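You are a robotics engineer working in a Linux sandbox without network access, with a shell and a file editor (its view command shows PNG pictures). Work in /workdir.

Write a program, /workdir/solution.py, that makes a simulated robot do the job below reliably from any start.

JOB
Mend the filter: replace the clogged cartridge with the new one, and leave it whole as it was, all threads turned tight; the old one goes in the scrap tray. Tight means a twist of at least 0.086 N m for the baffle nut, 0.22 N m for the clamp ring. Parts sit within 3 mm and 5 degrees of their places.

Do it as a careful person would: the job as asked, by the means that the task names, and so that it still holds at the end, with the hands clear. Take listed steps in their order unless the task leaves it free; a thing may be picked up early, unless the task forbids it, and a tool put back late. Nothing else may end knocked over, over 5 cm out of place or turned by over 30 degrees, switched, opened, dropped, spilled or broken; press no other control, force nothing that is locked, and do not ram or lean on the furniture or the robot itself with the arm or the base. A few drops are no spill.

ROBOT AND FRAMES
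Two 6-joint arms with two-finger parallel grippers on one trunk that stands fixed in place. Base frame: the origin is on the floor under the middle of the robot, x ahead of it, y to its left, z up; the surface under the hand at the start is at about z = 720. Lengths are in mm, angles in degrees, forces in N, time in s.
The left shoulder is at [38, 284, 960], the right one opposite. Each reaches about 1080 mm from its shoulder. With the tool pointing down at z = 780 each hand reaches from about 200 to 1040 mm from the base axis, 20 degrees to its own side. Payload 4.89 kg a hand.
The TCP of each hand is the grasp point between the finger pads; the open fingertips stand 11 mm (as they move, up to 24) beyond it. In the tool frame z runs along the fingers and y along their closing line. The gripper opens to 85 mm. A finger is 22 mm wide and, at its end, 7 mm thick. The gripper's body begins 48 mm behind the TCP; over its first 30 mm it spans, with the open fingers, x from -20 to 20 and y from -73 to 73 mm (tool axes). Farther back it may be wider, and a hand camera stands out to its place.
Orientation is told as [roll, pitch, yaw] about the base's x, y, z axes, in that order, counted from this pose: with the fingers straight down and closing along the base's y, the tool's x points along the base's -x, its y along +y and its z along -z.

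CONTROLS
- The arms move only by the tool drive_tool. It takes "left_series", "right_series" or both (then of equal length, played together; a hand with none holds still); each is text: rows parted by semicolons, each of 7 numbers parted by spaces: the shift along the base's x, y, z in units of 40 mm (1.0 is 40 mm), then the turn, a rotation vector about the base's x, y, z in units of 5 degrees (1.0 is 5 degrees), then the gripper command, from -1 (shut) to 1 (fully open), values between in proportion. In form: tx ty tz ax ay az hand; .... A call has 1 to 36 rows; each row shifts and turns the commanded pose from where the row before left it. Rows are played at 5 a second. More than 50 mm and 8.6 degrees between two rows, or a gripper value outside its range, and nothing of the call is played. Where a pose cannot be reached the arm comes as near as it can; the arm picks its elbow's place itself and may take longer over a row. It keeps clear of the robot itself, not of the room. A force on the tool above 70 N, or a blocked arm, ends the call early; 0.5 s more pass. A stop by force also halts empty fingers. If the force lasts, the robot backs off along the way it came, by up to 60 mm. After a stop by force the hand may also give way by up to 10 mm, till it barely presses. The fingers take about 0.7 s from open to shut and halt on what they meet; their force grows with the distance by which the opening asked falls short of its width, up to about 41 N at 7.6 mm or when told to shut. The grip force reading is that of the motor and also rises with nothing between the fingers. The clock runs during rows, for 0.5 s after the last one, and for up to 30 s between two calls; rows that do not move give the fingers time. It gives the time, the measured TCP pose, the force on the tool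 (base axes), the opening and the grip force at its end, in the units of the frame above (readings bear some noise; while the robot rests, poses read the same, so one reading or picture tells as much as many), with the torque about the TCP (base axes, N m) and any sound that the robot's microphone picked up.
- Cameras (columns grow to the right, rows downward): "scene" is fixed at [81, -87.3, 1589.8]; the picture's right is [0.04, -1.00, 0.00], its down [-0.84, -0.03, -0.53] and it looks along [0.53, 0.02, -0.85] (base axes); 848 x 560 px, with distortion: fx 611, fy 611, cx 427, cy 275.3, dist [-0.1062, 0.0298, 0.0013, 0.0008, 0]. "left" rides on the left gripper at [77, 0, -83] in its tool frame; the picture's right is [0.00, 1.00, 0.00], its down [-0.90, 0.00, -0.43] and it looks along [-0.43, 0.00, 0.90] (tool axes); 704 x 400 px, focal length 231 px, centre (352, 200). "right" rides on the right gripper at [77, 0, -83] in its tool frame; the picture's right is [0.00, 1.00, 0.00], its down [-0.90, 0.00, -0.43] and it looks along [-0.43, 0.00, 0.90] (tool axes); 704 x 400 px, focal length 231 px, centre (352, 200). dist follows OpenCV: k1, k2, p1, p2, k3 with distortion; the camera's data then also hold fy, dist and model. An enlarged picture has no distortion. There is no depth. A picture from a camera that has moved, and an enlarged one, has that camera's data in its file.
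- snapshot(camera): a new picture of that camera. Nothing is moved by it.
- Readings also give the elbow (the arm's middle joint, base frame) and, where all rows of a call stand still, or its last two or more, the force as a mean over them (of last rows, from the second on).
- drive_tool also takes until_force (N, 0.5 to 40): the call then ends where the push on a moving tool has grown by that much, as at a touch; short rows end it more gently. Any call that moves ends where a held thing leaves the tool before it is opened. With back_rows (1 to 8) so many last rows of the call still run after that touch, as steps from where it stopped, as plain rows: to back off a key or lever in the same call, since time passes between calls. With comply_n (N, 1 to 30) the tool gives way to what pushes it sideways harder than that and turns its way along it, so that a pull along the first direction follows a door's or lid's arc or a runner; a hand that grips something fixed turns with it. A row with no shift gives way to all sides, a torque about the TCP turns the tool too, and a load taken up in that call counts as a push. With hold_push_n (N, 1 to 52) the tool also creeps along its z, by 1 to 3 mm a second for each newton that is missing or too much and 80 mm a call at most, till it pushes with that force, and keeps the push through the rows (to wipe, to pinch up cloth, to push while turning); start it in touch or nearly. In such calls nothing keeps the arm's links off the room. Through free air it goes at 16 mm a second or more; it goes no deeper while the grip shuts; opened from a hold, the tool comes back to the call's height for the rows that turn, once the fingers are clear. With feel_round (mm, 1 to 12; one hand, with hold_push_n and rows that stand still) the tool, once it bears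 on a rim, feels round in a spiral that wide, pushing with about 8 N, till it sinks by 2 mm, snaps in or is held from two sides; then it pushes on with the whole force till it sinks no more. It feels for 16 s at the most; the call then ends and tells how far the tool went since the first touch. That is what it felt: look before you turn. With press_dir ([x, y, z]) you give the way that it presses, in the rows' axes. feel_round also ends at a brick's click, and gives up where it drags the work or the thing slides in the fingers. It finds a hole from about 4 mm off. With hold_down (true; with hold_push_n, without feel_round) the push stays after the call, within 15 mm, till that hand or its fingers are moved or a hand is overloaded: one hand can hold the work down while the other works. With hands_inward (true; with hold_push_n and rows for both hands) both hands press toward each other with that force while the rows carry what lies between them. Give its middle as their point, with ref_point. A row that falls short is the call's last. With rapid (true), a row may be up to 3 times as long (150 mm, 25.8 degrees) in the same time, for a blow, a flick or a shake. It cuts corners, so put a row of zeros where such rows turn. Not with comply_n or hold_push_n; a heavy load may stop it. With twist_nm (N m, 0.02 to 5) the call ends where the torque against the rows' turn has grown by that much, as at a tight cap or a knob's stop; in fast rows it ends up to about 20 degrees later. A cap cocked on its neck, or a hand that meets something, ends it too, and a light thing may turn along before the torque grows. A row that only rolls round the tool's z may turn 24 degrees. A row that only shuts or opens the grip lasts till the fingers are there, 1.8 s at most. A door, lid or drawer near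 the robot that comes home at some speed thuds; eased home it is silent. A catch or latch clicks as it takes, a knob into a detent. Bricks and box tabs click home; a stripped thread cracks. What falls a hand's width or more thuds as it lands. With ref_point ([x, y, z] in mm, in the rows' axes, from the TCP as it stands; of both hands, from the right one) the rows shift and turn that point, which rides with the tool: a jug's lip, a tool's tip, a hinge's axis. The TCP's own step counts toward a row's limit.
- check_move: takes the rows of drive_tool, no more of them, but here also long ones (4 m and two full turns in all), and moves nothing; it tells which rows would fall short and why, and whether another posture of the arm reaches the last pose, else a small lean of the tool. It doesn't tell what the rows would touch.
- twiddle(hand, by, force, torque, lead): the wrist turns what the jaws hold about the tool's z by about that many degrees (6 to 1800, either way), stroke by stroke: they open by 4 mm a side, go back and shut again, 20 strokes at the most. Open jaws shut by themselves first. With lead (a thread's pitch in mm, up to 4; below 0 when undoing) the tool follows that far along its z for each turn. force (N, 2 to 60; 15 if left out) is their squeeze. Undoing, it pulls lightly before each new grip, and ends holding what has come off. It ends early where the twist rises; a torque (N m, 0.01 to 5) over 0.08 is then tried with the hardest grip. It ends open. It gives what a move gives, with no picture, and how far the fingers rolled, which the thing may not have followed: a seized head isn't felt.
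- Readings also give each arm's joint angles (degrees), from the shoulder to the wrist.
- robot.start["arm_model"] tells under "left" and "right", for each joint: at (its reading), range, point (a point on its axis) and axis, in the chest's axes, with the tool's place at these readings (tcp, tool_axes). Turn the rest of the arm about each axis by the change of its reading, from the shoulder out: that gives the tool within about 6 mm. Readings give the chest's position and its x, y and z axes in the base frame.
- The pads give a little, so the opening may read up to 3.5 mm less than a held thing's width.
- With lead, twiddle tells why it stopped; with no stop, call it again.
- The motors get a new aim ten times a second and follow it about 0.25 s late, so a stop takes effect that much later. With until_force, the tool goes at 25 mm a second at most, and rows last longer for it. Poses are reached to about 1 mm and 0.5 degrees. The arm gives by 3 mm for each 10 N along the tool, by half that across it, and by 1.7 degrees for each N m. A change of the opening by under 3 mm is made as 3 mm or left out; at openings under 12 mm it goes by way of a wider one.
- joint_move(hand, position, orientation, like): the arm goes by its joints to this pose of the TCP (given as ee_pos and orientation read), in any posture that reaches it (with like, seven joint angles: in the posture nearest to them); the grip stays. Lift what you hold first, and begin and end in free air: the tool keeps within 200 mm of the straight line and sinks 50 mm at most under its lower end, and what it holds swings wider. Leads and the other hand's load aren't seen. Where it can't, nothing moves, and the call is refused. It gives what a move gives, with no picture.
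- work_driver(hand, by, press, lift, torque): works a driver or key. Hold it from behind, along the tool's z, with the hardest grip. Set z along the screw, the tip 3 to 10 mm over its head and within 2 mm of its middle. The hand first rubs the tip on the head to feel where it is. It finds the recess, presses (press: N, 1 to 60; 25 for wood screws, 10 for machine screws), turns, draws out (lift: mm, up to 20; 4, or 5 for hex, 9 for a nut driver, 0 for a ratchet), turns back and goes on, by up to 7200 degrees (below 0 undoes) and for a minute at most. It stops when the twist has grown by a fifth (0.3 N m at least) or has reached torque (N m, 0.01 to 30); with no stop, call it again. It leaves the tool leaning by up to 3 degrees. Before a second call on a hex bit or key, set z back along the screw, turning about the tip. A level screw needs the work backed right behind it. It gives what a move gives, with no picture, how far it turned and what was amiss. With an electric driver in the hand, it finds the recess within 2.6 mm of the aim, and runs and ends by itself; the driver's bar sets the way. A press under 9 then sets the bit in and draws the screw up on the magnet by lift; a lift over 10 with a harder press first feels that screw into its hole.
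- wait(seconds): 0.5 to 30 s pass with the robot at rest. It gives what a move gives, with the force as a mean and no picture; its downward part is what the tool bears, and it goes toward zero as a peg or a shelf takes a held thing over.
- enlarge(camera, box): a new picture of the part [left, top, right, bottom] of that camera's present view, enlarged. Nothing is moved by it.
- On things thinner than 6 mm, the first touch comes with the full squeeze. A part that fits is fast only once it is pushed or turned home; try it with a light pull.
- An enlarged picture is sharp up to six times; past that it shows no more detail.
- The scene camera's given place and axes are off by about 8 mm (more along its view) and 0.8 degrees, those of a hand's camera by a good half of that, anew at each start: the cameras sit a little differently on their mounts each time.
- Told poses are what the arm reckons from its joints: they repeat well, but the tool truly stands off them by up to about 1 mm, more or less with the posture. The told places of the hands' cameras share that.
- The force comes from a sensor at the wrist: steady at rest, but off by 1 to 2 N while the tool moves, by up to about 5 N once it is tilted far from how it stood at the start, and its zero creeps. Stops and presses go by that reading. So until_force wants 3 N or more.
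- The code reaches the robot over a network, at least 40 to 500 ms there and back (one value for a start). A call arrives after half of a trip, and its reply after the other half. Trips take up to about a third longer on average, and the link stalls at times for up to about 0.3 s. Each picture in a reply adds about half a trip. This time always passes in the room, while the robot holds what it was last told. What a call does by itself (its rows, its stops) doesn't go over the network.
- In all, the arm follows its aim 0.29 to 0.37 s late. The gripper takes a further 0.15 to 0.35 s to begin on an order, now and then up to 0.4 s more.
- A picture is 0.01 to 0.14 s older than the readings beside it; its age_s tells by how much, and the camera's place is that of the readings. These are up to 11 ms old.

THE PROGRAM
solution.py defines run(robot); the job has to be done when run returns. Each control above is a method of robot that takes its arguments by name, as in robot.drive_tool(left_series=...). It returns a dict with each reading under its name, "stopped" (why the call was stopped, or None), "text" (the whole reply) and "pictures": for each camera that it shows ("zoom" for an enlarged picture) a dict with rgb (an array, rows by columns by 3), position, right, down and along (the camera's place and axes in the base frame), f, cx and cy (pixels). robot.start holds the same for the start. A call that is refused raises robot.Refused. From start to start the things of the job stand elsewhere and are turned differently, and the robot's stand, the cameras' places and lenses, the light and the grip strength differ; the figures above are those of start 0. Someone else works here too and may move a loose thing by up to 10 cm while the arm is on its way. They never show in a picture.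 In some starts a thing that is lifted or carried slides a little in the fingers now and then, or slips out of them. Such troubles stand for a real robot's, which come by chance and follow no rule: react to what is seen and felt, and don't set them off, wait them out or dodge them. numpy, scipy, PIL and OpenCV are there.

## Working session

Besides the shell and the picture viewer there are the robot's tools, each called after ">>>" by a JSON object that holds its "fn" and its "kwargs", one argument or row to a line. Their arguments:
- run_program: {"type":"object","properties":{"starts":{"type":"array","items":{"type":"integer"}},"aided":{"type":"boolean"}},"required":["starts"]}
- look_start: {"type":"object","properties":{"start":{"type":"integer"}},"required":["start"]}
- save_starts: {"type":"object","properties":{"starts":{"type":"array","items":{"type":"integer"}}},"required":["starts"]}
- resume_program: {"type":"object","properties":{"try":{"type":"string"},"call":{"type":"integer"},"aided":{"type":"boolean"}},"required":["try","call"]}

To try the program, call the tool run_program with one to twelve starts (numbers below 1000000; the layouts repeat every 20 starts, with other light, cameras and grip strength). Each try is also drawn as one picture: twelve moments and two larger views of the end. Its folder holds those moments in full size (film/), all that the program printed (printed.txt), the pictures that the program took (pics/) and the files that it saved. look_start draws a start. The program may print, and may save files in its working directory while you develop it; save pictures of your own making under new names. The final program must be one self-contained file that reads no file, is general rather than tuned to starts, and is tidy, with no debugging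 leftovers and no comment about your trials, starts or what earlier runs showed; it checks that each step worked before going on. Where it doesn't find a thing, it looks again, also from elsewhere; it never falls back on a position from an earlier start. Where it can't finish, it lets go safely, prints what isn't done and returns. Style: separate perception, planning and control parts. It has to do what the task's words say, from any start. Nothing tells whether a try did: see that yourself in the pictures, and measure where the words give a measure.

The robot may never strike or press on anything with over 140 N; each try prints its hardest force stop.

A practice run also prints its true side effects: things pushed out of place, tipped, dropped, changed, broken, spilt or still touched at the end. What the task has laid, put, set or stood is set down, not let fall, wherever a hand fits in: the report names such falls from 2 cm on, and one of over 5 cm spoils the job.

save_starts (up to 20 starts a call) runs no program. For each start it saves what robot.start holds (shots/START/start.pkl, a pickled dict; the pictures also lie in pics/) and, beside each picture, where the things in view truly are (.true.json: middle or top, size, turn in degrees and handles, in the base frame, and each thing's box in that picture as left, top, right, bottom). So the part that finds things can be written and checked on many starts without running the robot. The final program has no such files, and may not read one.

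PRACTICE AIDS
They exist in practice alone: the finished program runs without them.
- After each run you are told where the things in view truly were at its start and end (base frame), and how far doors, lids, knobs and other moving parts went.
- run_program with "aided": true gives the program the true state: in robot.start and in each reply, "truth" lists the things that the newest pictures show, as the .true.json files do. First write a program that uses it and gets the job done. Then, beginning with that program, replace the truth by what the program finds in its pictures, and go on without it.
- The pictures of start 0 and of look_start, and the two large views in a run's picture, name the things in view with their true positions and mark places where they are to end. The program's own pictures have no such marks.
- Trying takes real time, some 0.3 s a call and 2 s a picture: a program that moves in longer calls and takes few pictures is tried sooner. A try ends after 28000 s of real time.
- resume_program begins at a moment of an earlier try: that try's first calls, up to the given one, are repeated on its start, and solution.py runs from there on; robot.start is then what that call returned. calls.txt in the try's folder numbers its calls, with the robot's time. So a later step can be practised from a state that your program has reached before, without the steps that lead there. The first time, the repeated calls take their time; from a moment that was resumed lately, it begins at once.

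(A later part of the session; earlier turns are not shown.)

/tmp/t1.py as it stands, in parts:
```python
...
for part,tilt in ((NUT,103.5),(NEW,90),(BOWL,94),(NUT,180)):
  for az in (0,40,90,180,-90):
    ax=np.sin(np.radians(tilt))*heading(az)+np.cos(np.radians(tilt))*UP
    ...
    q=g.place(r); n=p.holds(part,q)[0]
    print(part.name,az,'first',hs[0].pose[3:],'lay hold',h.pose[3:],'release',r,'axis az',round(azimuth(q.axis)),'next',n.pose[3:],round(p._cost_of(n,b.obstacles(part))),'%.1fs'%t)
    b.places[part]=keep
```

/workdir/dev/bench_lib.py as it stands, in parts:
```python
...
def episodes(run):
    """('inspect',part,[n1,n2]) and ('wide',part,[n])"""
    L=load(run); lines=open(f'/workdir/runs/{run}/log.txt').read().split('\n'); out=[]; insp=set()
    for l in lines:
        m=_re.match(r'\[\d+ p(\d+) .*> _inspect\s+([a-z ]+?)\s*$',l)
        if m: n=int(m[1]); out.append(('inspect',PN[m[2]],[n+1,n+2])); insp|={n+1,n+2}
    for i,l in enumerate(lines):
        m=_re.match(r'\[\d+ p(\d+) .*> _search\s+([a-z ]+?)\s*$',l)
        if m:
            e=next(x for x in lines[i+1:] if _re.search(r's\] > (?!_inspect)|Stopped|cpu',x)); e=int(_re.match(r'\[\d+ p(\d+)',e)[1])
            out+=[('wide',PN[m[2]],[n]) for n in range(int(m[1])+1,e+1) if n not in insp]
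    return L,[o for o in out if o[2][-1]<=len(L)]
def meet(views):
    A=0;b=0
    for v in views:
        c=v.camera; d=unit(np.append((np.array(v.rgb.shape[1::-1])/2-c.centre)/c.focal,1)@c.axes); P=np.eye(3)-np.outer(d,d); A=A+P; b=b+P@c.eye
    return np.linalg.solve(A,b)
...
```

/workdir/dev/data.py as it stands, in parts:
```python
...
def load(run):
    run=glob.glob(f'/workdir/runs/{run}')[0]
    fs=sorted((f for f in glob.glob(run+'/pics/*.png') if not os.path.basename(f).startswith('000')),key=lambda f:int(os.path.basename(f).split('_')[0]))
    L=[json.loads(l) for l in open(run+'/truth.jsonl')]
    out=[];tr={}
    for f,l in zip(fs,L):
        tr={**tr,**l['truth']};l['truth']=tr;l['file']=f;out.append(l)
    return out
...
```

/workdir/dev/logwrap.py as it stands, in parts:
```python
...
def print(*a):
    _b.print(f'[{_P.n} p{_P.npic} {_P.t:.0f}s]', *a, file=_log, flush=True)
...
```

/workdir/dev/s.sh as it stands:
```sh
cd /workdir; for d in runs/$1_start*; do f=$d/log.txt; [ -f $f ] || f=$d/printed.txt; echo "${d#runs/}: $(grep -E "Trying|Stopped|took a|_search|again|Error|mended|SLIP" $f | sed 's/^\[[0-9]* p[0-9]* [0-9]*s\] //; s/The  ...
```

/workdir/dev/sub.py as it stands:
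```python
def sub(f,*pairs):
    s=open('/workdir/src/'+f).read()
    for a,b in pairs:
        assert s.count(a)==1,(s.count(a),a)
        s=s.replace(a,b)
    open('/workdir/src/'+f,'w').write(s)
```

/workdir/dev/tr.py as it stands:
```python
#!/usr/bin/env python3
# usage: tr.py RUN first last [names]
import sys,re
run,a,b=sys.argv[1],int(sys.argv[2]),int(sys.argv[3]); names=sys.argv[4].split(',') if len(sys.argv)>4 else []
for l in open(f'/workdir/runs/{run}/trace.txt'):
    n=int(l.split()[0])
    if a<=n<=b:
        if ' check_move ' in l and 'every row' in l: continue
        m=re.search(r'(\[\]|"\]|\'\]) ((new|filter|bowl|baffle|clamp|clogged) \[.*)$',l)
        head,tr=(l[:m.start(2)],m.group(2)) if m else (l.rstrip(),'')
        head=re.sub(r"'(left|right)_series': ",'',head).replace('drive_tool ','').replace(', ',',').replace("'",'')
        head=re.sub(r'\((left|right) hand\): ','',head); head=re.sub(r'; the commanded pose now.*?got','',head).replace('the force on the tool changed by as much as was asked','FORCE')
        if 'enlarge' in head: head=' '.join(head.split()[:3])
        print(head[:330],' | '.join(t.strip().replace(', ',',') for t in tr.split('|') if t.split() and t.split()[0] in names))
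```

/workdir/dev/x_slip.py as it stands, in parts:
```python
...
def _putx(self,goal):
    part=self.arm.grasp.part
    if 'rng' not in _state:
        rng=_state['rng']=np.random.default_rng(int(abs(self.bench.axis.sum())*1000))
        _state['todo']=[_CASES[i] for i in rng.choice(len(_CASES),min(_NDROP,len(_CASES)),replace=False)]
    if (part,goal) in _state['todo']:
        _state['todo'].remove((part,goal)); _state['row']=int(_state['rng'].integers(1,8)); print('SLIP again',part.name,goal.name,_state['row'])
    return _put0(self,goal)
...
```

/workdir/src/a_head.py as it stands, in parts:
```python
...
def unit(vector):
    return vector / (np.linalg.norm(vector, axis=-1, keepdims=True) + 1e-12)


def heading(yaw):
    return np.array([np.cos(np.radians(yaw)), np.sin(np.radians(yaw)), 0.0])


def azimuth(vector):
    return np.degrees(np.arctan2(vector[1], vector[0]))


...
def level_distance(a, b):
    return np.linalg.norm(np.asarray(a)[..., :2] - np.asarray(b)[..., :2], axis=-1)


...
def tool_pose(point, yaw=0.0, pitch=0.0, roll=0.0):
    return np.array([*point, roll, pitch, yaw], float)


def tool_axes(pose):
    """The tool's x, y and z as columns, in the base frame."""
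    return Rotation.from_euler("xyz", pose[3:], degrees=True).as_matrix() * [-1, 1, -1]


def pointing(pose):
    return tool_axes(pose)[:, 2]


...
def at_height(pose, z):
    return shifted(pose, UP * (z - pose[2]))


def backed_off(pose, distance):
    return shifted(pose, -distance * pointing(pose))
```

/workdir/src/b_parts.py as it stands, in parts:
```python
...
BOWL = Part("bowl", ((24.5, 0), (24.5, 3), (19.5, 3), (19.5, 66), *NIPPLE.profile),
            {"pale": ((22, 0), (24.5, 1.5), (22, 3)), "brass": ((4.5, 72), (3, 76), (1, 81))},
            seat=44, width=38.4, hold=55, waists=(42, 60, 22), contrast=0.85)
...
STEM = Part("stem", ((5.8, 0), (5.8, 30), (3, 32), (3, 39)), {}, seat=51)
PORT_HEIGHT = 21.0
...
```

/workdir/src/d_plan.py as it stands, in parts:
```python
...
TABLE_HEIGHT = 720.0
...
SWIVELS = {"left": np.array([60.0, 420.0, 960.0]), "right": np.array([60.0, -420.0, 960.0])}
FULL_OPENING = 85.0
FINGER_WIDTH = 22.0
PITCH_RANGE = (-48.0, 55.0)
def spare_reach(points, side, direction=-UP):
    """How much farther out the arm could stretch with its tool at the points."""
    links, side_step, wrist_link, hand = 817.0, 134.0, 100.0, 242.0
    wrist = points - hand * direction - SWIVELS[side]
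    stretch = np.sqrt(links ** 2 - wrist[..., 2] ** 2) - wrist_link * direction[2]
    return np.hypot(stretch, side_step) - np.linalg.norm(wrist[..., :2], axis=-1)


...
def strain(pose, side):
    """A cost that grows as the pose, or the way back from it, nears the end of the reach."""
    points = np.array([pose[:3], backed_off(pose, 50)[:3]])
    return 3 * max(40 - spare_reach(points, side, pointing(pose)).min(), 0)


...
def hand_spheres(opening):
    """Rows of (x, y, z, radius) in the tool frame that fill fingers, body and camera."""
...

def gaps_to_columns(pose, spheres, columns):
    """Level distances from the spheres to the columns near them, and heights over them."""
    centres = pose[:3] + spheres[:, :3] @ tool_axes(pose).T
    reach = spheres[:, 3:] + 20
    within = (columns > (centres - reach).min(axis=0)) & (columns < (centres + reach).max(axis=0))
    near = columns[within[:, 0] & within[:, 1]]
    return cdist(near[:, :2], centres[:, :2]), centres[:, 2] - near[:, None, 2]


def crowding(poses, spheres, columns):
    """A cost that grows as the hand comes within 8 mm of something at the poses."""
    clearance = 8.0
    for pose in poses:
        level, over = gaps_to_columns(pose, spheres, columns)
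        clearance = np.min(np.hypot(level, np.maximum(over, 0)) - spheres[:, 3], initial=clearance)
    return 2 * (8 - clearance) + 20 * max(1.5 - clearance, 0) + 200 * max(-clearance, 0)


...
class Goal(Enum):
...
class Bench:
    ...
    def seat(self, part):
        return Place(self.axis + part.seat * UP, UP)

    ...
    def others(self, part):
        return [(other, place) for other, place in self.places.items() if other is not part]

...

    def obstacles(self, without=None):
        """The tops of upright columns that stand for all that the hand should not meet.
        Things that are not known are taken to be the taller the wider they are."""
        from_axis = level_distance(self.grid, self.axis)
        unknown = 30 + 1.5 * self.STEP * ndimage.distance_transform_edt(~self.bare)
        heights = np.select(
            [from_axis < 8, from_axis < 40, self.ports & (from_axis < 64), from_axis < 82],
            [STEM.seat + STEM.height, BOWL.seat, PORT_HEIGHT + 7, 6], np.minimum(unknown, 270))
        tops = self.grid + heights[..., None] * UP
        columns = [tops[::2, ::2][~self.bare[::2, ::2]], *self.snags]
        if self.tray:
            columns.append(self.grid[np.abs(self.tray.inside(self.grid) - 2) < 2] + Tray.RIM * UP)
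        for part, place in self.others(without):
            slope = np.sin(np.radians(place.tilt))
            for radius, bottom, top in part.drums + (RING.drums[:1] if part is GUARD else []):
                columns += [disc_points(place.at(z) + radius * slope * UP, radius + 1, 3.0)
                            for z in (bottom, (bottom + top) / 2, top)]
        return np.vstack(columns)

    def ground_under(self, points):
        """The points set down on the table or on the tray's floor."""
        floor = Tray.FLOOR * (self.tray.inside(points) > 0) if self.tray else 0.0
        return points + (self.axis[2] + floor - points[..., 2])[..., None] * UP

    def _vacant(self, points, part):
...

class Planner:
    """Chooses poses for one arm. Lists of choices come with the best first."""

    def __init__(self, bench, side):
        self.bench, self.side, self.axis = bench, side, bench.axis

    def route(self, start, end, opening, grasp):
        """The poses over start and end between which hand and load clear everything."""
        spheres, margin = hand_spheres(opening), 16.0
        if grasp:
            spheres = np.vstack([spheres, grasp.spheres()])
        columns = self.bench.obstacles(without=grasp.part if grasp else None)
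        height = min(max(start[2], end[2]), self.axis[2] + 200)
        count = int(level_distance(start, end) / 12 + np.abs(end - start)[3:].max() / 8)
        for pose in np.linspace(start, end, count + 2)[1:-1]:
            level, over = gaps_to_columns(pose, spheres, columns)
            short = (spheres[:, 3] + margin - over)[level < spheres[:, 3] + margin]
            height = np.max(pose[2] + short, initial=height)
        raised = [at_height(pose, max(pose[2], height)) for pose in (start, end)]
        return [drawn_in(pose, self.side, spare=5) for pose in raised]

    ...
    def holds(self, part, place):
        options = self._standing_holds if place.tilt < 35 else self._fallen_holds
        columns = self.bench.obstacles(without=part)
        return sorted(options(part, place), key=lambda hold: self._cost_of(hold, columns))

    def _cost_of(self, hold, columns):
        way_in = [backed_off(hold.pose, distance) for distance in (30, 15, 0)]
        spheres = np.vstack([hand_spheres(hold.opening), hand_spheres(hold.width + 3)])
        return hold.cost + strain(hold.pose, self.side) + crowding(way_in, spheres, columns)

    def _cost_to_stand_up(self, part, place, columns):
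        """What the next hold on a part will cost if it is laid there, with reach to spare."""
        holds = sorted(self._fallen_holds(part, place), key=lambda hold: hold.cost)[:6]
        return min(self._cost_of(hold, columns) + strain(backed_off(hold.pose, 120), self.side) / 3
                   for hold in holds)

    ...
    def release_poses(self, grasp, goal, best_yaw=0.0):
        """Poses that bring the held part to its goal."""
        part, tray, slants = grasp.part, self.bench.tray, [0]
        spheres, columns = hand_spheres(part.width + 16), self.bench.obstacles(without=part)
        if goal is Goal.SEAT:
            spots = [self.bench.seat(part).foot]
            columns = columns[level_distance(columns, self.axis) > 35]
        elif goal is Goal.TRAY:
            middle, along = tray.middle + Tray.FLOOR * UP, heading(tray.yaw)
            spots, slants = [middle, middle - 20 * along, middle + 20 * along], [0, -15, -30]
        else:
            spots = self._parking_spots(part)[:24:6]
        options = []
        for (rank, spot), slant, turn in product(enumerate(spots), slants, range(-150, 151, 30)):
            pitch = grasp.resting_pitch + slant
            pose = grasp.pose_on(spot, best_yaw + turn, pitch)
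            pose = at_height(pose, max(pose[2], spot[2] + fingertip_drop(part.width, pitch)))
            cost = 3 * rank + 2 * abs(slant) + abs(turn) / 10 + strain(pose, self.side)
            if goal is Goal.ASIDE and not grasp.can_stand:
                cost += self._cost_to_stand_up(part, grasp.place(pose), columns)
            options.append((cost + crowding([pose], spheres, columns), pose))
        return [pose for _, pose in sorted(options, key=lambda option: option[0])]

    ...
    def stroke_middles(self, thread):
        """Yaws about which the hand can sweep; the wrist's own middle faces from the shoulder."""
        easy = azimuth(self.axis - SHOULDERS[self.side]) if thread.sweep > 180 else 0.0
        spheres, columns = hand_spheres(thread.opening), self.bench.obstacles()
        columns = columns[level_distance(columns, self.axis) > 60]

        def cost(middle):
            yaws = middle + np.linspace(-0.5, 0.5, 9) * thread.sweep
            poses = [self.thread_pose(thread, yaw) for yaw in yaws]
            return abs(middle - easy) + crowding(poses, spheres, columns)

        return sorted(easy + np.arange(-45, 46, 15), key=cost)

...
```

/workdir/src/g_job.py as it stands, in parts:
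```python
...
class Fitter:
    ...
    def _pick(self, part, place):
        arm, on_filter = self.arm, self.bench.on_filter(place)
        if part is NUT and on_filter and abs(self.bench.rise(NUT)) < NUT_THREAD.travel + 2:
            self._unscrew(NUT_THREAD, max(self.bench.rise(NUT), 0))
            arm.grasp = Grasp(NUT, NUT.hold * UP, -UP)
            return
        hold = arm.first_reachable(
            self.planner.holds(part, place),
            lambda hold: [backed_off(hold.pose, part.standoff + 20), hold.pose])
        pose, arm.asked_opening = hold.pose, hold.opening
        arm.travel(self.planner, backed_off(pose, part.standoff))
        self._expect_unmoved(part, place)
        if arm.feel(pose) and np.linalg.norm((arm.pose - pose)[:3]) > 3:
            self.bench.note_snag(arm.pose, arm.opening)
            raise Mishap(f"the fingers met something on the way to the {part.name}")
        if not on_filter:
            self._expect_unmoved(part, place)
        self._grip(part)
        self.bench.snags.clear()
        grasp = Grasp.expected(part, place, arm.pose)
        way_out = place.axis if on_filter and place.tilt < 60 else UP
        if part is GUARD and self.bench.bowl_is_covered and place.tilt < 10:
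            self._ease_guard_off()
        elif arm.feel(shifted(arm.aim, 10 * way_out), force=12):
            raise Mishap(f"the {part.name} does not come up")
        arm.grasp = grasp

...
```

```bash
cd /workdir && sh dev/s.sh 031 700 | sed 's/SLIP again/SLIP/g; s/dev slip|//g; s/> _search  /srch /g; s/the fingers met something on the way to the/met/g'; for r in 77 78 63; do n=$(grep "SLIP again baffle" runs/031_start$r/log.txt | sed 's/\[\([0-9]*\).*/\1/'); python3 dev/tr.py 031_start$r $n $((n+8)) baffle | cut -c1-400 | sed 's/\[\[/[/; s/\],\[[-0-9.,]*\],\[[-0-9.,]*\],\[[-0-9.,]*\],/] /; s/the held thing.*one//'; echo; done; n=$(grep "SLIP again bowl A" runs/031_start80/log.txt | sed 's/\[\([0-9]*\).*/\1/'); python3 dev/tr.py 031_start80 $n $((n+8)) filter | cut -c1-400 | sed 's/\[\[/[/; s/\],\[[-0-9.,]*\],\[[-0-9.,]*\],\[[-0-9.,]*\],/] /; s/the held thing.*one//'
```

```text
031_start62: SLIP bowl ASIDE 4|srch bowl |SLIP baffle nut ASIDE 2|srch baffle nut |SLIP clogged cartridge TRAY 5|srch clogged cartridge |OK|
031_start63: SLIP bowl guard ASIDE 4|srch bowl guard |met bowl guard|SLIP bowl ASIDE 7|srch bowl |SLIP baffle nut ASIDE 3|srch baffle nut |Stopped: the baffle nut was not found|
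031_start64: SLIP bowl guard ASIDE 5|srch bowl guard |the bowl guard did not come to rest where it should|SLIP baffle nut ASIDE 1|srch baffle nut |SLIP clogged cartridge TRAY 6|srch clogged cartridge |OK|
031_start66: SLIP bowl guard ASIDE 3|SLIP bowl ASIDE 7|srch bowl |SLIP clogged cartridge TRAY 3|srch clogged cartridge |the held thing left the tool|srch clogged cartridge |the held thing left the tool|OK|
031_start77: SLIP bowl ASIDE 3|SLIP baffle nut ASIDE 3|srch baffle nut |Stopped: the baffle nut was not found|
031_start78: SLIP bowl ASIDE 4|srch bowl |SLIP baffle nut ASIDE 3|srch baffle nut |srch baffle nut |Stopped: the baffle nut was not found|
031_start80: SLIP bowl ASIDE 4|srch bowl |Stopped: the bowl was not found|
031_start85: SLIP bowl guard ASIDE 5|srch bowl guard |SLIP baffle nut ASIDE 7|srch baffle nut |the arm was blocked (forearm on something outside)|SLIP clogged cartridge TRAY 7|srch clogged cartridge |OK|
259 469.7 {1,until_force: 8} [654.0,-88.2,847.2] 22.0,31.2] []  baffle [654,-88,826] y102 t0
261 472.7 {9} [649.7,-144.8,855.6] 0.0,25.2] [heard: thud,thud,thud]  baffle [390,-988,18] y151 t49
262 474.1 {3} [649.9,-144.6,855.7] 0.0,24.9] []  baffle [324,-1001,13] y-21 t104
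263 475.6 {3} [649.9,-144.6,855.7] 0.0,24.8] []  baffle [324,-1001,13] y-21 t104
264 477.5 {5} [650.1,-144.6,911.1] 0.0,25.0] []  baffle [324,-1001,13] y-21 t104
265 479.5 {1} [650.2,-144.6,911.2] 85.2,0.1] []  baffle [324,-1001,13] y-21 t104
267 483.6 {15} [654.8,-88.9,885.5] 85.2,0.1] []  baffle [324,-1001,13] y-21 t104

318 745.8 {1,until_force: 8} [625.3,0.1,847.1] 22.0,42.8] []  baffle [625,0,826] y151 t0
320 748.5 {9} [589.6,40.5,856.3] 0.0,34.6] [heard: thud]  baffle [322,636,25] y-37 t148
321 749.8 {3} [589.6,40.5,856.3] 0.0,34.5] []  baffle [271,624,8] y-69 t180
322 751.0 {3} [589.6,40.5,856.3] 0.0,34.5] []  baffle [271,624,8] y-69 t180
323 752.7 {5} [589.4,40.6,911.0] 0.0,35.0] []  baffle [271,624,8] y-69 t180
324 754.4 {1} [589.2,41.0,911.0] 85.2,0.1] []  baffle [271,624,8] y-69 t180
326 758.6 {17} [625.8,0.0,885.0] 85.2,0.0] []  baffle [271,624,8] y-69 t180

511 950.8 {1,until_force: 8} [583.7,-18.1,846.3] 21.3,30.8] []  baffle [583,-18,826] y101 t0
513 954.0 {9} [583.4,-71.9,855.8] 0.0,25.2] [heard: thud]  baffle [41,-311,8] y102 t180
514 955.2 {3} [583.4,-71.9,855.8] 0.0,24.9] []  baffle [41,-311,8] y102 t180
515 956.5 {3} [583.4,-71.9,855.8] 0.0,25.4] []  baffle [41,-311,8] y102 t180
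516 958.1 {5} [582.8,-72.8,911.2] 0.0,25.1] []  baffle [41,-311,8] y102 t180
517 960.0 {1} [582.9,-72.7,911.0] 85.1,0.0] []  baffle [41,-311,8] y102 t180
519 964.1 {17} [584.7,-16.7,885.3] 85.1,0.1] []  baffle [41,-311,8] y102 t180

144 247.6 {2,until_force: 12} [582.8,-89.2,827.7] 38.8,40.4] []  filter [583,-89,814] y-136 t0
146 250.9 {10} [533.6,31.5,872.5] 0.0,33.4] [heard: thud]  filter [238,205,54] y-143 t47
147 252.4 {3} [533.5,31.4,872.4] 0.0,33.1] []  filter [283,179,40] y-154 t0
148 253.8 {3} [533.5,31.4,872.3] 0.0,33.3] []  filter [283,179,40] y-154 t0
149 255.7 {5} [533.0,31.4,927.1] 0.0,32.9] []  filter [283,179,40] y-154 t0
150 257.8 {1} [533.1,31.4,927.0] 85.0,0.1] []  filter [283,179,40] y-154 t0
152 260.2 {6} [582.6,-89.2,908.4] 85.0,0.1] []  filter [283,179,40] y-154 t0
```

```bash
cd /workdir && cat > dev/t.sh <<'E'
python3 /workdir/dev/tr.py "$@" | cut -c1-500 | sed 's/\[\[/[/; s/\],\(\[[-0-9.,]*\]\),\[[-0-9.,]*\],\[[-0-9.,]*\],/]\1 /; s/the held thing.*one//; s/; the commanded[^]]*//; s/until_force: /F/' | grep -v enlarge | cut -c1-230
E
n=$(grep "forearm" runs/031_start85/log.txt | sed 's/\[\([0-9]*\).*/\1/'); sh dev/t.sh 031_start85 $((n-8)) $((n+4)) baffle; grep "find_tray" runs/031_start85/log.txt | cut -c1-140; grep "^$n " runs/031_start85/trace.txt | cut -c1-600
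```

```text
339 784.3 {1} [606.2,-162.8,746.9][0.0,44.8,64.5] 28.1,23.1] []  baffle [605,-165,733] y-22 t104
340 785.7 {2,F12} [606.1,-162.7,755.6][0.0,44.8,64.6] 28.1,22.7] []  baffle [605,-165,741] y-22 t104
342 791.2 {20} [592.8,-161.9,782.8][0.4,-48.0,-30.7] 28.1,22.8] []  baffle [605,-169,781] y-135 t11
345 794.0 {3} [592.5,-161.9,783.2][-0.1,-48.0,-29.9] 28.1,22.1] []  baffle [604,-169,781] y-135 t11
346 795.3 {1} [592.0,-162.4,783.5][-0.1,-48.0,-29.9] 28.1,22.6] []  baffle [604,-170,781] y-135 t11
347 798.4 {8,F5} [594.7,-165.5,783.6][-0.3,-49.1,-29.8] 28.1,23.3] [the left forearm leant on something,up to 102 N,hardest press of base,trunk or arm so far: 101 N,stops so far: 1,stopped in row 8 the arm was blocked (forearm on 
348 800.0 {3} [594.6,-165.5,783.6][-0.3,-49.2,-29.8] 28.1,22.9] [hardest press of base,trunk or arm so far: 101 N,stops so far: 1]  baffle [607,-172,782] y-135 t10
350 802.1 {3} [591.7,-162.4,804.1][-0.4,-48.2,-29.7] 28.1,22.5] [hardest press of base,trunk or arm so far: 101 N,stops so far: 1]  baffle [604,-170,802] y-135 t11
351 805.8 {17,F5.0} [593.5,-164.6,785.6][-0.5,-49.3,-29.7] 28.1,22.6] [the left forearm leant on something,up to 77 N,hardest press of base,trunk or arm so far: 101 N,stops so far: 2,stopped in row 11 the arm was blocked (forearm 
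[4 p1 8s]    find_tray    -> Tray(middle=array([705.8 ,  57.25, 720.  ]), yaw=135.0) 
[46 p11 66s]    find_tray    -> None 
[49 p12 69s]    find_tray    -> Tray(middle=array([705.67,  60.91, 720.39]), yaw=135.0) 
[363 p49 826s]    find_tray    -> Tray(middle=array([706.67,  62.91, 720.39]), yaw=135.0) 
[381 p52 854s]    find_tray    -> Tray(middle=array([723.26,  80.53, 720.39]), yaw=132.51044845581055) 
347 798.4 drive_tool {'left_series': 8, 'until_force': 5} [[594.7, -165.5, 783.6], [-0.3, -49.1, -29.8], [-0.9, -1.4, -0.1], [0.17, 0.0, 0.15], 28.1, 23.3] ['the left forearm leant on something, up to 102 N', 'hardest press of base, trunk or arm so far: 101 N', 'stops so far: 1', 'stopped in row 8 (left hand): the arm was blocked (forearm on something outside); the commanded pose is now the measured one'] new [643, -69, 736] y-68 t0 | filter [574, 122, 760] y-136 t0 | bowl [492, 58, 755] y109 t0 | baffle [607, -172, 782] y-135 t10 | clamp [492, 59, 728] y-139 t0 | clogged [583, -18, 787] y-135
```

```bash
cd /workdir && ls runs/031_start85 runs/031_start85/film; sed -n '340,348p' runs/031_start85/calls.txt | cut -c1-200; sh dev/t.sh 031_start85 300 338 baffle; sh dev/t.sh 031_start85 352 400 clogged | cut -c1-150
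```

```text
runs/031_start85:
calls.txt
film
film.png
log.txt
pics
printed.txt
solution.py
trace.txt
truth.jsonl

runs/031_start85/film:
00_0s.png
01_38s.png
02_71s.png
03_98s.png
04_139s.png
05_203s.png
06_282s.png
07_397s.png
08_548s.png
09_654s.png
10_769s.png
11_891s.png
340 785.7 s drive_tool
341 786.1 s check_move
342 791.2 s drive_tool
343 791.6 s enlarge
344 792.4 s check_move
345 794.0 s drive_tool
346 795.3 s drive_tool
347 798.4 s drive_tool
348 800.0 s drive_tool
301 707.2 {35} [484.9,-90.9,783.8][0.3,-42.4,-60.1] 28.4,22.7] []  baffle [493,-105,774] y-148 t93
302 708.4 {1} [484.9,-90.8,783.5][0.3,-42.4,-60.0] 28.4,23.4] []  baffle [493,-105,774] y-148 t93
303 709.7 {1} [483.9,-90.8,784.6][-0.4,-42.3,-60.0] 28.4,22.6] []  baffle [492,-105,774] y-149 t93
304 712.3 {8,F5} [483.9,-90.6,749.0][-0.3,-42.3,-60.0] 28.4,22.6] []  baffle [492,-105,739] y-149 t93
305 714.4 {7,F5} [483.9,-90.7,745.3][-0.1,-42.5,-60.1] 28.4,22.2] ["stopped in row 6 FORCE"]  baffle [492,-105,735] y-149 t93
306 715.6 {1} [483.9,-90.6,745.3][-0.1,-42.5,-60.1] 28.4,23.3] []  baffle [492,-105,735] y-149 t93
307 717.5 {1} [483.9,-90.7,745.3][-0.1,-42.5,-59.6] 42.4,0.0] []  baffle [493,-107,732] y-144 t104
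308 719.1 {3} [471.4,-67.7,773.1][-0.1,-42.5,-59.6] 42.4,0.1] []  baffle [493,-107,732] y-144 t104
310 722.5 {10} [493.5,-108.0,870.9][0.1,0.2,-50.1] 85.3,0.1] []  baffle [493,-107,732] y-144 t104
313 727.6 {15} [493.6,-108.1,871.2][0.2,0.1,50.0] 85.3,0.0] []  baffle [493,-107,732] y-144 t104
316 735.7 {18} [489.4,-101.4,785.9][-0.2,-0.1,-61.5] 42.9,0.0] []  baffle [493,-107,732] y-144 t104
317 738.3 {8,F5.0} [489.2,-101.2,748.7][-0.2,-0.2,-61.5] 42.9,0.0] []  baffle [493,-107,732] y-144 t104
318 740.6 {1} [489.2,-101.1,748.7][-0.2,-0.2,-61.9] 28.1,23.1] []  baffle [493,-107,732] y-145 t104
319 742.0 {2,F12} [489.4,-101.3,758.5][-0.2,-0.2,-61.9] 28.1,23.1] []  baffle [493,-107,742] y-145 t104
321 749.0 {19} [600.0,-174.4,786.4][0.2,-6.5,59.9] 28.1,22.3] []  baffle [604,-166,771] y-24 t97
324 753.5 {3} [598.8,-177.0,788.3][0.3,-10.7,59.8] 28.1,22.9] []  baffle [603,-168,773] y-26 t93
325 756.1 {8,F5} [598.7,-177.1,753.2][-0.1,-10.7,59.9] 28.1,22.6] []  baffle [603,-168,738] y-26 t93
326 758.2 {7,F5} [598.8,-177.2,748.6][-0.1,-10.8,59.9] 28.1,23.2] ["stopped in row 6 FORCE"]  baffle [603,-168,734] y-26 t93
327 759.5 {1} [598.8,-177.2,748.6][-0.1,-10.8,59.9] 28.1,23.3] []  baffle [603,-168,734] y-26 t93
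328 761.1 {1} [598.8,-177.2,748.6][-0.1,-10.7,60.4] 42.1,0.0] []  baffle [605,-165,732] y-22 t104
329 762.8 {3} [595.0,-182.9,785.7][-0.2,-10.7,60.4] 42.1,0.1] []  baffle [605,-165,732] y-22 t104
331 767.8 {18} [603.3,-168.4,868.8][0.3,0.2,-50.0] 85.3,0.0] []  baffle [605,-165,732] y-22 t104
334 772.9 {15} [603.3,-167.9,869.4][0.2,0.0,50.0] 85.3,0.0] []  baffle [605,-165,732] y-22 t104
337 779.4 {10} [617.8,-139.2,773.8][0.1,45.3,64.5] 42.9,0.0] []  baffle [605,-165,732] y-22 t104
338 782.0 {8,F5.0} [606.3,-162.8,746.7][0.0,45.2,64.5] 42.9,0.1] []  baffle [605,-165,732] y-22 t104
352 807.5 {1} [593.4,-164.6,785.9][-0.5,-49.3,-29.7] 42.1,0.0] [hardest press of base,trunk or arm so far: 101 N,stops so far: 2]  clogged [583,-18,78
353 809.5 {5} [557.4,-143.7,821.0][-0.5,-49.3,-29.7] 42.1,0.1] [hardest press of base,trunk or arm so far: 101 N,stops so far: 2]  clogged [583,-18,78
354 811.4 {1} [557.5,-143.7,821.2][-0.5,-49.3,-29.7] 85.3,0.0] [hardest press of base,trunk or arm so far: 101 N,stops so far: 2]  clogged [583,-18,78
356 815.0 {11} [605.5,-170.3,920.2][-0.1,0.2,-50.0] 85.3,0.1] [hardest press of base,trunk or arm so far: 101 N,stops so far: 2]  clogged [583,-18,787
359 820.0 {15} [605.8,-170.1,920.3][0.2,-0.1,49.9] 85.3,0.1] [hardest press of base,trunk or arm so far: 101 N,stops so far: 2]  clogged [583,-18,787]
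362 825.8 {9} [755.1,61.0,940.6][0.0,-0.2,-0.1] 85.3,0.0] [hardest press of base,trunk or arm so far: 101 N,stops so far: 2]  clogged [583,-18,787] y-
365 829.4 {8} [584.3,-18.1,869.0][0.0,-0.1,-0.1] 85.3,0.0] [hardest press of base,trunk or arm so far: 101 N,stops so far: 2]  clogged [583,-18,787] y
368 833.5 {3} [583.8,-19.0,841.9][0.0,0.0,0.0] 40.5,0.0] [hardest press of base,trunk or arm so far: 101 N,stops so far: 2]  clogged [583,-18,787] y-1
370 836.8 {8,F5.0} [583.8,-18.9,802.7][0.0,-0.1,0.0] 40.5,0.1] [hardest press of base,trunk or arm so far: 101 N,stops so far: 2]  clogged [583,-18,78
371 838.5 {1} [583.7,-18.4,802.6][0.1,-0.1,0.0] 23.2,23.0] [hardest press of base,trunk or arm so far: 101 N,stops so far: 2]  clogged [583,-18,787] y
372 839.9 {2,F12} [583.5,-18.3,811.9][0.0,0.0,-0.1] 23.2,23.3] [hardest press of base,trunk or arm so far: 101 N,stops so far: 2]  clogged [583,-18,79
374 844.0 {13} [706.6,62.9,794.6][-0.4,-0.1,-0.1] 0.0,18.5] [hardest press of base,trunk or arm so far: 101 N,stops so far: 2]  clogged [733,87,736] y
375 845.6 {3} [706.6,62.9,794.7][-0.4,-0.1,-0.1] 0.0,18.4] [hardest press of base,trunk or arm so far: 101 N,stops so far: 2]  clogged [733,87,736] y-
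376 847.3 {3} [706.6,62.9,794.7][-0.4,-0.1,-0.1] 0.0,18.9] [hardest press of base,trunk or arm so far: 101 N,stops so far: 2]  clogged [733,87,736] y-
377 849.3 {5} [706.9,62.8,849.4][-0.4,-0.1,-0.1] 0.0,18.9] [hardest press of base,trunk or arm so far: 101 N,stops so far: 2]  clogged [733,87,736] y-
378 851.5 {1} [706.9,62.8,849.4][-0.4,-0.1,-0.1] 85.3,0.0] [hardest press of base,trunk or arm so far: 101 N,stops so far: 2]  clogged [733,87,736] y-
380 853.9 {5} [756.5,63.2,940.3][0.3,-0.1,0.4] 85.3,0.0] [hardest press of base,trunk or arm so far: 101 N,stops so far: 2]  clogged [733,87,736] y-40
383 857.5 {8} [583.7,-18.5,868.9][0.2,0.1,0.0] 85.3,0.1] [hardest press of base,trunk or arm so far: 101 N,stops so far: 2]  clogged [733,87,736] y-40
386 861.6 {10} [583.8,-18.4,921.8][0.1,-0.2,-49.8] 85.3,0.1] [hardest press of base,trunk or arm so far: 101 N,stops so far: 2]  clogged [733,87,736] 
389 866.6 {15} [583.9,-18.5,921.9][-0.1,0.0,50.0] 85.3,0.1] [hardest press of base,trunk or arm so far: 101 N,stops so far: 2]  clogged [733,87,736] y
392 871.7 {9} [584.2,-18.9,980.6][-0.1,0.1,0.0] 85.3,0.1] [hardest press of base,trunk or arm so far: 101 N,stops so far: 2]  clogged [733,87,736] y-4
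395 880.0 {10} [735.9,87.1,869.0][-0.1,0.1,-50.1] 85.3,0.0] [hardest press of base,trunk or arm so far: 101 N,stops so far: 2]  clogged [733,87,736] y
398 885.1 {15} [735.8,87.2,869.0][0.0,0.2,49.9] 85.3,0.0] [hardest press of base,trunk or arm so far: 101 N,stops so far: 2]  clogged [733,87,736] y-4
```

View /workdir/runs/031_start85/film.png

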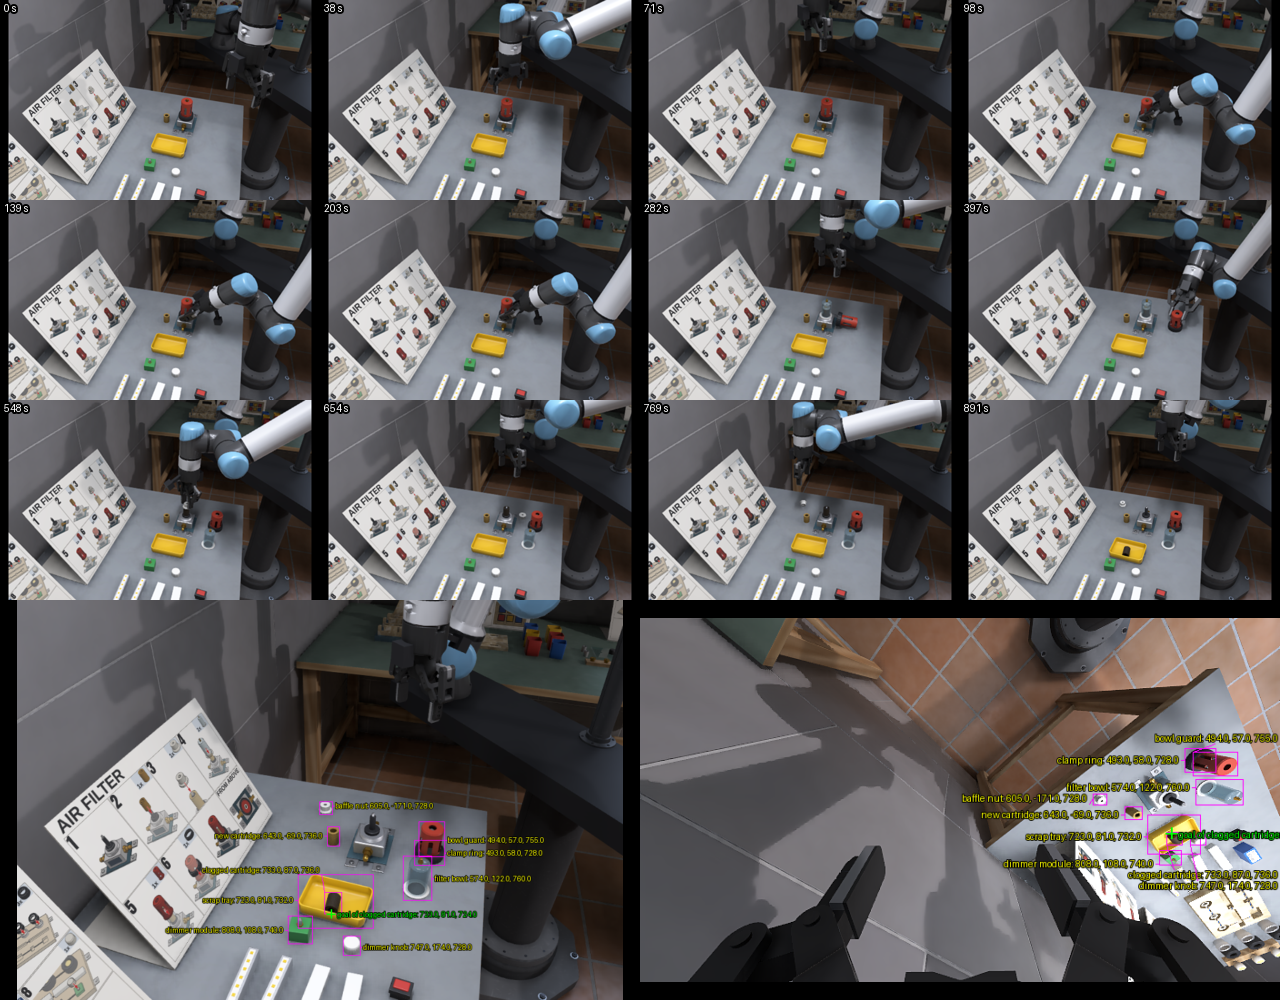

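```bash
cd /workdir && cat > dev/ik.py <<'E'
import pickle,os
exec(''.join(open(f'/workdir/src/{f}').read() for f in sorted(os.listdir('/workdir/src')) if f.endswith('.py')))
np.set_printoptions(suppress=True,precision=1,linewidth=160)
S=pickle.load(open('/workdir/shots/0/start.pkl','rb'))
def fk(side,q):
    M=S['arm_model'][side]; J=M['joints']; R=np.eye(3); t=np.zeros(3); pts=[];axs=[]
    for j,qq in zip(J,q):
        p=np.array(j['point']);a=np.array(j['axis'])
        pts.append(R@p+t+[0,0,960]); axs.append(R@a)
        r=Rotation.from_rotvec(a*(qq-j['at']),degrees=True).as_matrix()
        t=t+R@(p-r@p); R=R@r
    return R@np.array(M['tcp'])+t+[0,0,960],R@np.array(M['tool_axes']).T,np.array(pts),np.array(axs)
def ik(side,pose):
    J=S['arm_model'][side]['joints']; q=np.array([j['at'] for j in J],float); free=[i for i,j in enumerate(J) if j['range'][1]-j['range'][0]>5]
    p0=np.array([*S[side+'_ee_pos'],0,0,0.])
    for P in np.linspace(p0,pose,10):
        def f(v):
            qq=q.copy(); qq[free]=v; t,R,_,_=fk(side,qq)
            return np.append(t-P[:3],200*(R-tool_axes(P)).ravel())
        q[free]=least_squares(f,q[free]).x
    return q
E
python3 - <<'E'
exec(open('/workdir/dev/ik.py').read())
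M=S['arm_model']['left']; print({k:v for k,v in M.items() if k!='joints'}); 
for j in M['joints']: print(j)
for side,pose in (('left',tool_pose([592,-162,783.5],-30,-48)),('right',tool_pose([592,162,783.5],30,-48))):
    q=ik(side,pose); print(q); t,R,pts,axs=fk(side,q); print(np.hstack([pts,axs*10]))
E
```

```text
{'at': [9.02, 16.3, 0.0, 81.48, 97.79, 90.03, 9.0], 'range': [[-170.0, 170.0], [-95.0, 112.0], [0.0, 0.0], [2.0, 164.0], [-66.0, 273.0], [-170.0, 170.0], [-175.0, 175.0]], 'point': [[60.0, 420.0, 0.0], [38.4, 283.7, 0.0], [38.4, 283.7, 0.0], [176.7, 394.4, 407.9], [560.3, 333.5, 354.8], [540.4, 208.0, 354.8], [639.2, 192.4, 254.8]], 'axis': [[0.0, 0.0, -1.0], [0.1568, 0.9876, 0.0], [0.0, 0.0, 0.0], [0.1568, 0.9876, 0.0], [-0.1568, -0.9876, 0.0], [0.9876, -0.1568, 0.0001], [-0.0001, -0.0004, 1.0]], 'slides': [False, False, False, False, False, False, False], 'tcp': [639.2, 192.5, 112.7], 'tool_axes': [[-1.0, 0.0004, -0.0001], [0.0004, 1.0, 0.0004], [0.0001, 0.0004, -1.0]]}Traceback (most recent call last):
  File "<stdin>", line 3, in <module>
KeyError: 'joints'
```

```bash
cd /workdir && python3 - <<'E'
s=open('dev/ik.py').read()
s=s.replace("def fk(","for _M in S['arm_model'].values(): _M['joints']=[dict(at=a,range=r,point=p,axis=x) for a,r,p,x in zip(_M['at'],_M['range'],_M['point'],_M['axis'])]\ndef fk(",1)
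open('dev/ik.py','w').write(s)
exec(s)
for side,pose in (('left',tool_pose([592,-162,783.5],-30,-48)),('right',tool_pose([592,162,783.5],30,-48)),('left',tool_pose([583,-18,780],-60,-45))):
    q=ik(side,pose); print(q); t,R,pts,axs=fk(side,q); print(np.hstack([pts,axs*10]))
E
```

```text
[ 40.1  53.7   0.   96.5 197.8  97.5   6.8]
[[  60.   420.   960.     0.     0.   -10. ]
 [ -28.9  314.4  960.     6.4    7.6    0. ]
 [ -28.9  314.4  960.     0.     0.     0. ]
 [ 317.3  194.1 1211.8    6.4    7.6    0. ]
 [ 466.4   68.6  871.7   -6.4   -7.6   -0. ]
 [ 384.5  -28.6  871.7    5.2   -4.3    7.4]
 [ 500.5 -109.2  878.6   -6.4    3.7    6.7]]
[ 40.1  53.7   0.   96.5 197.8  97.5   6.8]
[[  60.  -420.   960.     0.     0.    10. ]
 [ -28.9 -314.4  960.    -6.4    7.6    0. ]
 [ -28.9 -314.4  960.     0.     0.     0. ]
 [ 317.4 -194.1 1211.9   -6.4    7.6   -0. ]
 [ 466.4  -68.5  871.7    6.4   -7.6   -0. ]
 [ 384.6   28.6  871.7   -5.2   -4.3   -7.4]
 [ 500.7  109.2  878.6    6.4    3.7   -6.7]]
[ 18.7  44.8   0.  116.2 197.9  62.2 -31.8]
[[  60.   420.   960.     0.     0.   -10. ]
 [  15.7  289.3  960.     3.2    9.5    0. ]
 [  15.7  289.3  960.     0.     0.     0. ]
 [ 341.3  317.3 1261.7    3.2    9.5    0. ]
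 [ 462.4  276.2  891.1   -3.2   -9.5   -0. ]
 [ 421.6  155.9  891.1    7.6   -2.6    6. ]
 [ 532.7   69.   880.5   -3.5    6.1    7.1]]
```

View /workdir/runs/031_start85/film/04_139s.png

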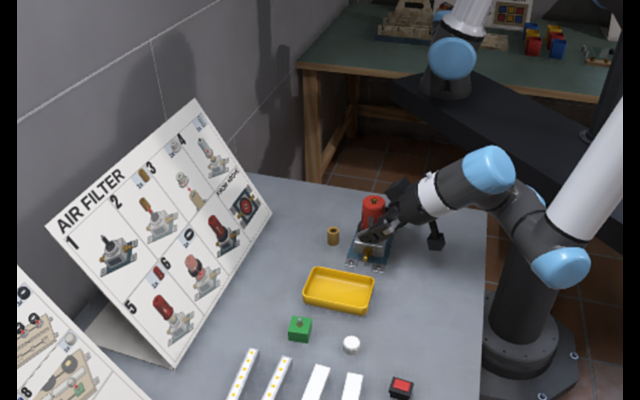

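```bash
cd /workdir && python3 - <<'E'
exec(open('dev/sub.py').read())
s=open('src/d_plan.py').read()
a=s.index('def gaps_to_columns'); b=s.index('# ====',a)
s=s[:a]+s[b:]
open('src/d_plan.py','w').write(s)
sub('d_plan.py',
('''FULL_OPENING = 85.0
''','''ARM_LENGTH, WRIST_OFFSET, WRIST_LINK, HAND_LENGTH = 817.0, 134.0, 100.0, 242.0
FOREARM_RADIUS = 48.0
FULL_OPENING = 85.0
'''),
('''    links, side_step, wrist_link, hand = 817.0, 134.0, 100.0, 242.0
    wrist = points - hand * direction - SWIVELS[side]
    stretch = np.sqrt(links ** 2 - wrist[..., 2] ** 2) - wrist_link * direction[2]
    return np.hypot(stretch, side_step) - np.linalg.norm(wrist[..., :2], axis=-1)
''','''    wrist = points - HAND_LENGTH * direction - SWIVELS[side]
    stretch = np.sqrt(ARM_LENGTH ** 2 - wrist[..., 2] ** 2) - WRIST_LINK * direction[2]
    return np.hypot(stretch, WRIST_OFFSET) - np.linalg.norm(wrist[..., :2], axis=-1)


def forearm_end(pose, side):
    """Points along the joint at the forearm's end, which hangs low beside a slanted hand."""
    wrist, outward = backed_off(pose, HAND_LENGTH)[:3], np.sign(SWIVELS[side][1])
    skew = np.degrees(np.arcsin(min(WRIST_OFFSET / level_distance(wrist, SWIVELS[side]), 1)))
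    across = heading(azimuth(wrist - SWIVELS[side]) + outward * skew + 90)
    corner = wrist - WRIST_LINK * unit(np.cross(pointing(pose), across))
    return corner + np.outer([0, 0.33, 0.67, 1], outward * WRIST_OFFSET * across)
'''),
('''    def obstacles(self, without=None):
        """The tops of upright columns that stand for all that the hand should not meet.
        Things that are not known are taken to be the taller the wider they are."""
        from_axis = level_distance(self.grid, self.axis)
        unknown = 30 + 1.5 * self.STEP * ndimage.distance_transform_edt(~self.bare)
        heights = np.select(
            [from_axis < 8, from_axis < 40, self.ports & (from_axis < 64), from_axis < 82],
            [STEM.seat + STEM.height, BOWL.seat, PORT_HEIGHT + 7, 6], np.minimum(unknown, 270))
''','''    def scenery_columns(self):
        """The tops of upright columns that stand for everything but the parts.
        Things that are not known are taken to be the taller the wider they are."""
        from_axis = level_distance(self.grid, self.axis)
        unknown = 30 + 1.5 * self.STEP * ndimage.distance_transform_edt(~self.bare)
        heights = np.select([from_axis < 40, self.ports & (from_axis < 64), from_axis < 82],
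                            [BOWL.seat, PORT_HEIGHT + 7, 6], np.minimum(unknown, 270))
'''),
('''        for part, place in self.others(without):
            slope = np.sin(np.radians(place.tilt))
            for radius''','''        return np.vstack(columns)

    def part_columns(self, without):
        columns = []
        for part, place in [(STEM, self.seat(STEM)), *self.others(without)]:
            slope = np.sin(np.radians(place.tilt))
            for radius'''),
('''class Planner:
''','''class Obstacles:
    """What an arm has to keep off, but for one part and for what is close to the axis."""

    MARGIN = 16.0

    def __init__(self, bench, side, without=None, beyond=0.0):
        self.side, self.parts = side, bench.part_columns(without)
        columns = np.vstack([bench.scenery_columns(), self.parts])
        self.everything = columns[level_distance(columns, bench.axis) >= beyond]

    def _gaps(self, pose, spheres):
        """For hand and forearm: the spheres' radii, their level distances from the columns
        near them, and their heights over those."""
        hand = pose[:3] + spheres[:, :3] @ tool_axes(pose).T, spheres[:, 3], self.everything
        forearm = forearm_end(pose, self.side), np.array([FOREARM_RADIUS]), self.parts
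        for centres, radii, columns in (hand, forearm):
            reach = radii[:, None] + self.MARGIN
            low, high = (centres - reach).min(axis=0), (centres + reach).max(axis=0)
            near = columns[np.all(columns > low, axis=1) & np.all((columns < high)[:, :2], axis=1)]
            yield radii, cdist(near[:, :2], centres[:, :2]), centres[:, 2] - near[:, 2:]

    def crowding(self, poses, spheres):
        """A cost that grows as the arm comes within 8 mm of something at the poses."""
        gap = min(np.min(np.hypot(level, np.maximum(over, 0)) - radii, initial=8)
                  for pose in poses for radii, level, over in self._gaps(pose, spheres))
        return 2 * (8 - gap) + 20 * max(1.5 - gap, 0) + 200 * max(-gap, 0)

    def clear_height(self, pose, spheres):
        """The least height of the TCP at which the pose is well over everything."""
        return TABLE_HEIGHT + max(
            np.max((radii + self.MARGIN - over)[level < radii + self.MARGIN], initial=0)
            for radii, level, over in self._gaps(at_height(pose, TABLE_HEIGHT), spheres))


class Planner:
'''),
('''        spheres, margin = hand_spheres(opening), 16.0
        if grasp:
            spheres = np.vstack([spheres, grasp.spheres()])
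        columns = self.bench.obstacles(without=grasp.part if grasp else None)
''','''        spheres = hand_spheres(opening)
        if grasp:
            spheres = np.vstack([spheres, grasp.spheres()])
        obstacles = Obstacles(self.bench, self.side, without=grasp.part if grasp else None)
'''),
('''            level, over = gaps_to_columns(pose, spheres, columns)
            short = (spheres[:, 3] + margin - over)[level < spheres[:, 3] + margin]
            height = np.max(pose[2] + short, initial=height)
''','''            height = max(height, obstacles.clear_height(pose, spheres))
'''),
('''        columns = self.bench.obstacles(without=part)
        return sorted(options(part, place), key=lambda hold: self._cost_of(hold, columns))

    def _cost_of(self, hold, columns):''','''        obstacles = Obstacles(self.bench, self.side, without=part)
        return sorted(options(part, place), key=lambda hold: self._cost_of(hold, obstacles))

    def _cost_of(self, hold, obstacles):'''),
('crowding(way_in, spheres, columns)','obstacles.crowding(way_in, spheres)'),
('''    def _cost_to_stand_up(self, part, place, columns):''','''    def _cost_to_stand_up(self, part, place, obstacles):'''),
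('''        return min(self._cost_of(hold, columns) + strain(backed_off(hold.pose, 120), self.side) / 3
                   for hold in holds)''','''        return min(self._cost_of(hold, obstacles)
                   + strain(backed_off(hold.pose, 120), self.side) / 3 for hold in holds)'''),
('''        spheres, columns = hand_spheres(part.width + 16), self.bench.obstacles(without=part)
''','''        spheres = hand_spheres(part.width + 16)
        obstacles = Obstacles(self.bench, self.side, without=part, beyond=35 * (goal is Goal.SEAT))
'''),
('''            columns = columns[level_distance(columns, self.axis) > 35]
''',''),
('grasp.place(pose), columns)','grasp.place(pose), obstacles)'),
('crowding([pose], spheres, columns)','obstacles.crowding([pose], spheres)'),
('''        spheres, columns = hand_spheres(thread.opening), self.bench.obstacles()
        columns = columns[level_distance(columns, self.axis) > 60]
''','''        obstacles = Obstacles(self.bench, self.side, beyond=60)
'''),
('crowding(poses, spheres, columns)','obstacles.crowding(poses, hand_spheres(thread.opening))'),
)
E
grep -n "obstacles(" src/*; awk 'length>100{print FILENAME": "FNR}' src/*; python3 - <<'E'
exec(open('/workdir/dev/ik.py').read())
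rng=np.random.default_rng(0)
for i in range(8):
    side=['left','right'][i%2]; pose=tool_pose([rng.uniform(450,650),rng.uniform(-100,100),760],rng.uniform(-150,150),rng.uniform(-48,55))
    q=ik(side,pose); t,R,pts,axs=fk(side,q); f=forearm_end(pose,side); print(pose,np.linalg.norm(t-pose[:3]).round(),f[0]-pts[5],f[-1]-pts[4])
E
sed -i 's/p._cost_of(n,b.obstacles(part))/p._cost_of(n,Obstacles(b,"right",part))/; s/(0,40,90,180,-90)/(0,90)/' /tmp/t1.py; timeout 300 python3 -u /tmp/t1.py
```

```text
[ 577.4  -46.   760.     0.   -46.3 -137.7] 0.0 [-0.  -0.  -0.1] [ 2.2  6.6 -0.1]
[612.7  82.6 760.    0.   27.1  32. ] 0.0 [-0.1 -0.  -0. ] [ 3.7 -6.  -0. ]
[558.7  87.  760.    0.  -47.7  94.8] 0.0 [-0.   0.1 -0.1] [ 3.9  5.8 -0.1]
[621.5 -93.3 760.    0.  -29.9  68.9] 0.0 [-0.  -0.1 -0.1] [ 1.  -7.  -0.1]
[622.6   8.3 760.    0.   -4.5 -60.1] 0.0 [ 0.1  0.1 -0.1] [ 2.9  6.4 -0.1]
[455.7 -75.1 760.    0.   18.7  51.2] 0.0 [-0.1 -0.1 -0. ] [ 3.4 -6.2 -0. ]
[573.1 -23.3 760.    0.   53.  149.2] 0.0 [ 0.1 -0.  -0. ] [ 3.5  6.  -0. ]
[587.1  30.1 760.    0.   -7.9  56.5] 0.0 [-0.1 -0.1 -0.1] [ 3.3 -6.2 -0.1]
baffle nut 0 first [0. 0. 0.] lay hold [0. 0. 0.] release [565.5  45.3 746.3   0.  -10.5 -30. ] axis az -30 next [  0.  45. -30.] 0 2.0s
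baffle nut 90 first [ 0. 45. 90.] lay hold [ 0.  0. 90.] release [565.5  45.3 746.3   0.  -10.5 -30. ] axis az -30 next [  0.  45. -30.] 0 2.1s
new cartridge 0 first [  0. -45.   0.] lay hold [0. 0. 0.] release [523.7  31.  746.1   0.    3.    0. ] axis az 0 next [ 0. 45.  0.] 0 2.3s
new cartridge 90 first [  0.  45. -90.] lay hold [ 0.  0. 90.] release [523.7  31.  746.1   0.    3.    0. ] axis az 0 next [ 0. 45.  0.] 0 2.2s
bowl 0 first [0. 0. 0.] lay hold [0. 0. 0.] release [574.1  40.4 754.4   0.   -1.  -30. ] axis az -30 next [  0.  45. -30.] 0 2.1s
bowl 90 first [ 0.  0. 90.] lay hold [ 0.  0. 90.] release [574.1  40.4 754.4   0.   -1.  -30. ] axis az -30 next [  0.  45. -30.] 0 2.1s
baffle nut 0 first [   0.   52. -120.] lay hold [   0.   52. -120.] release [559.1  49.  745.5   0.  -35.  -30. ] axis az -30 next [  0.  45. -30.] 0 1.9s
baffle nut 90 first [  0.  52. 120.] lay hold [  0.  52. 120.] release [559.1  49.  745.5   0.  -35.  -30. ] axis az -30 next [  0.  45. -30.] 0 1.9s
```

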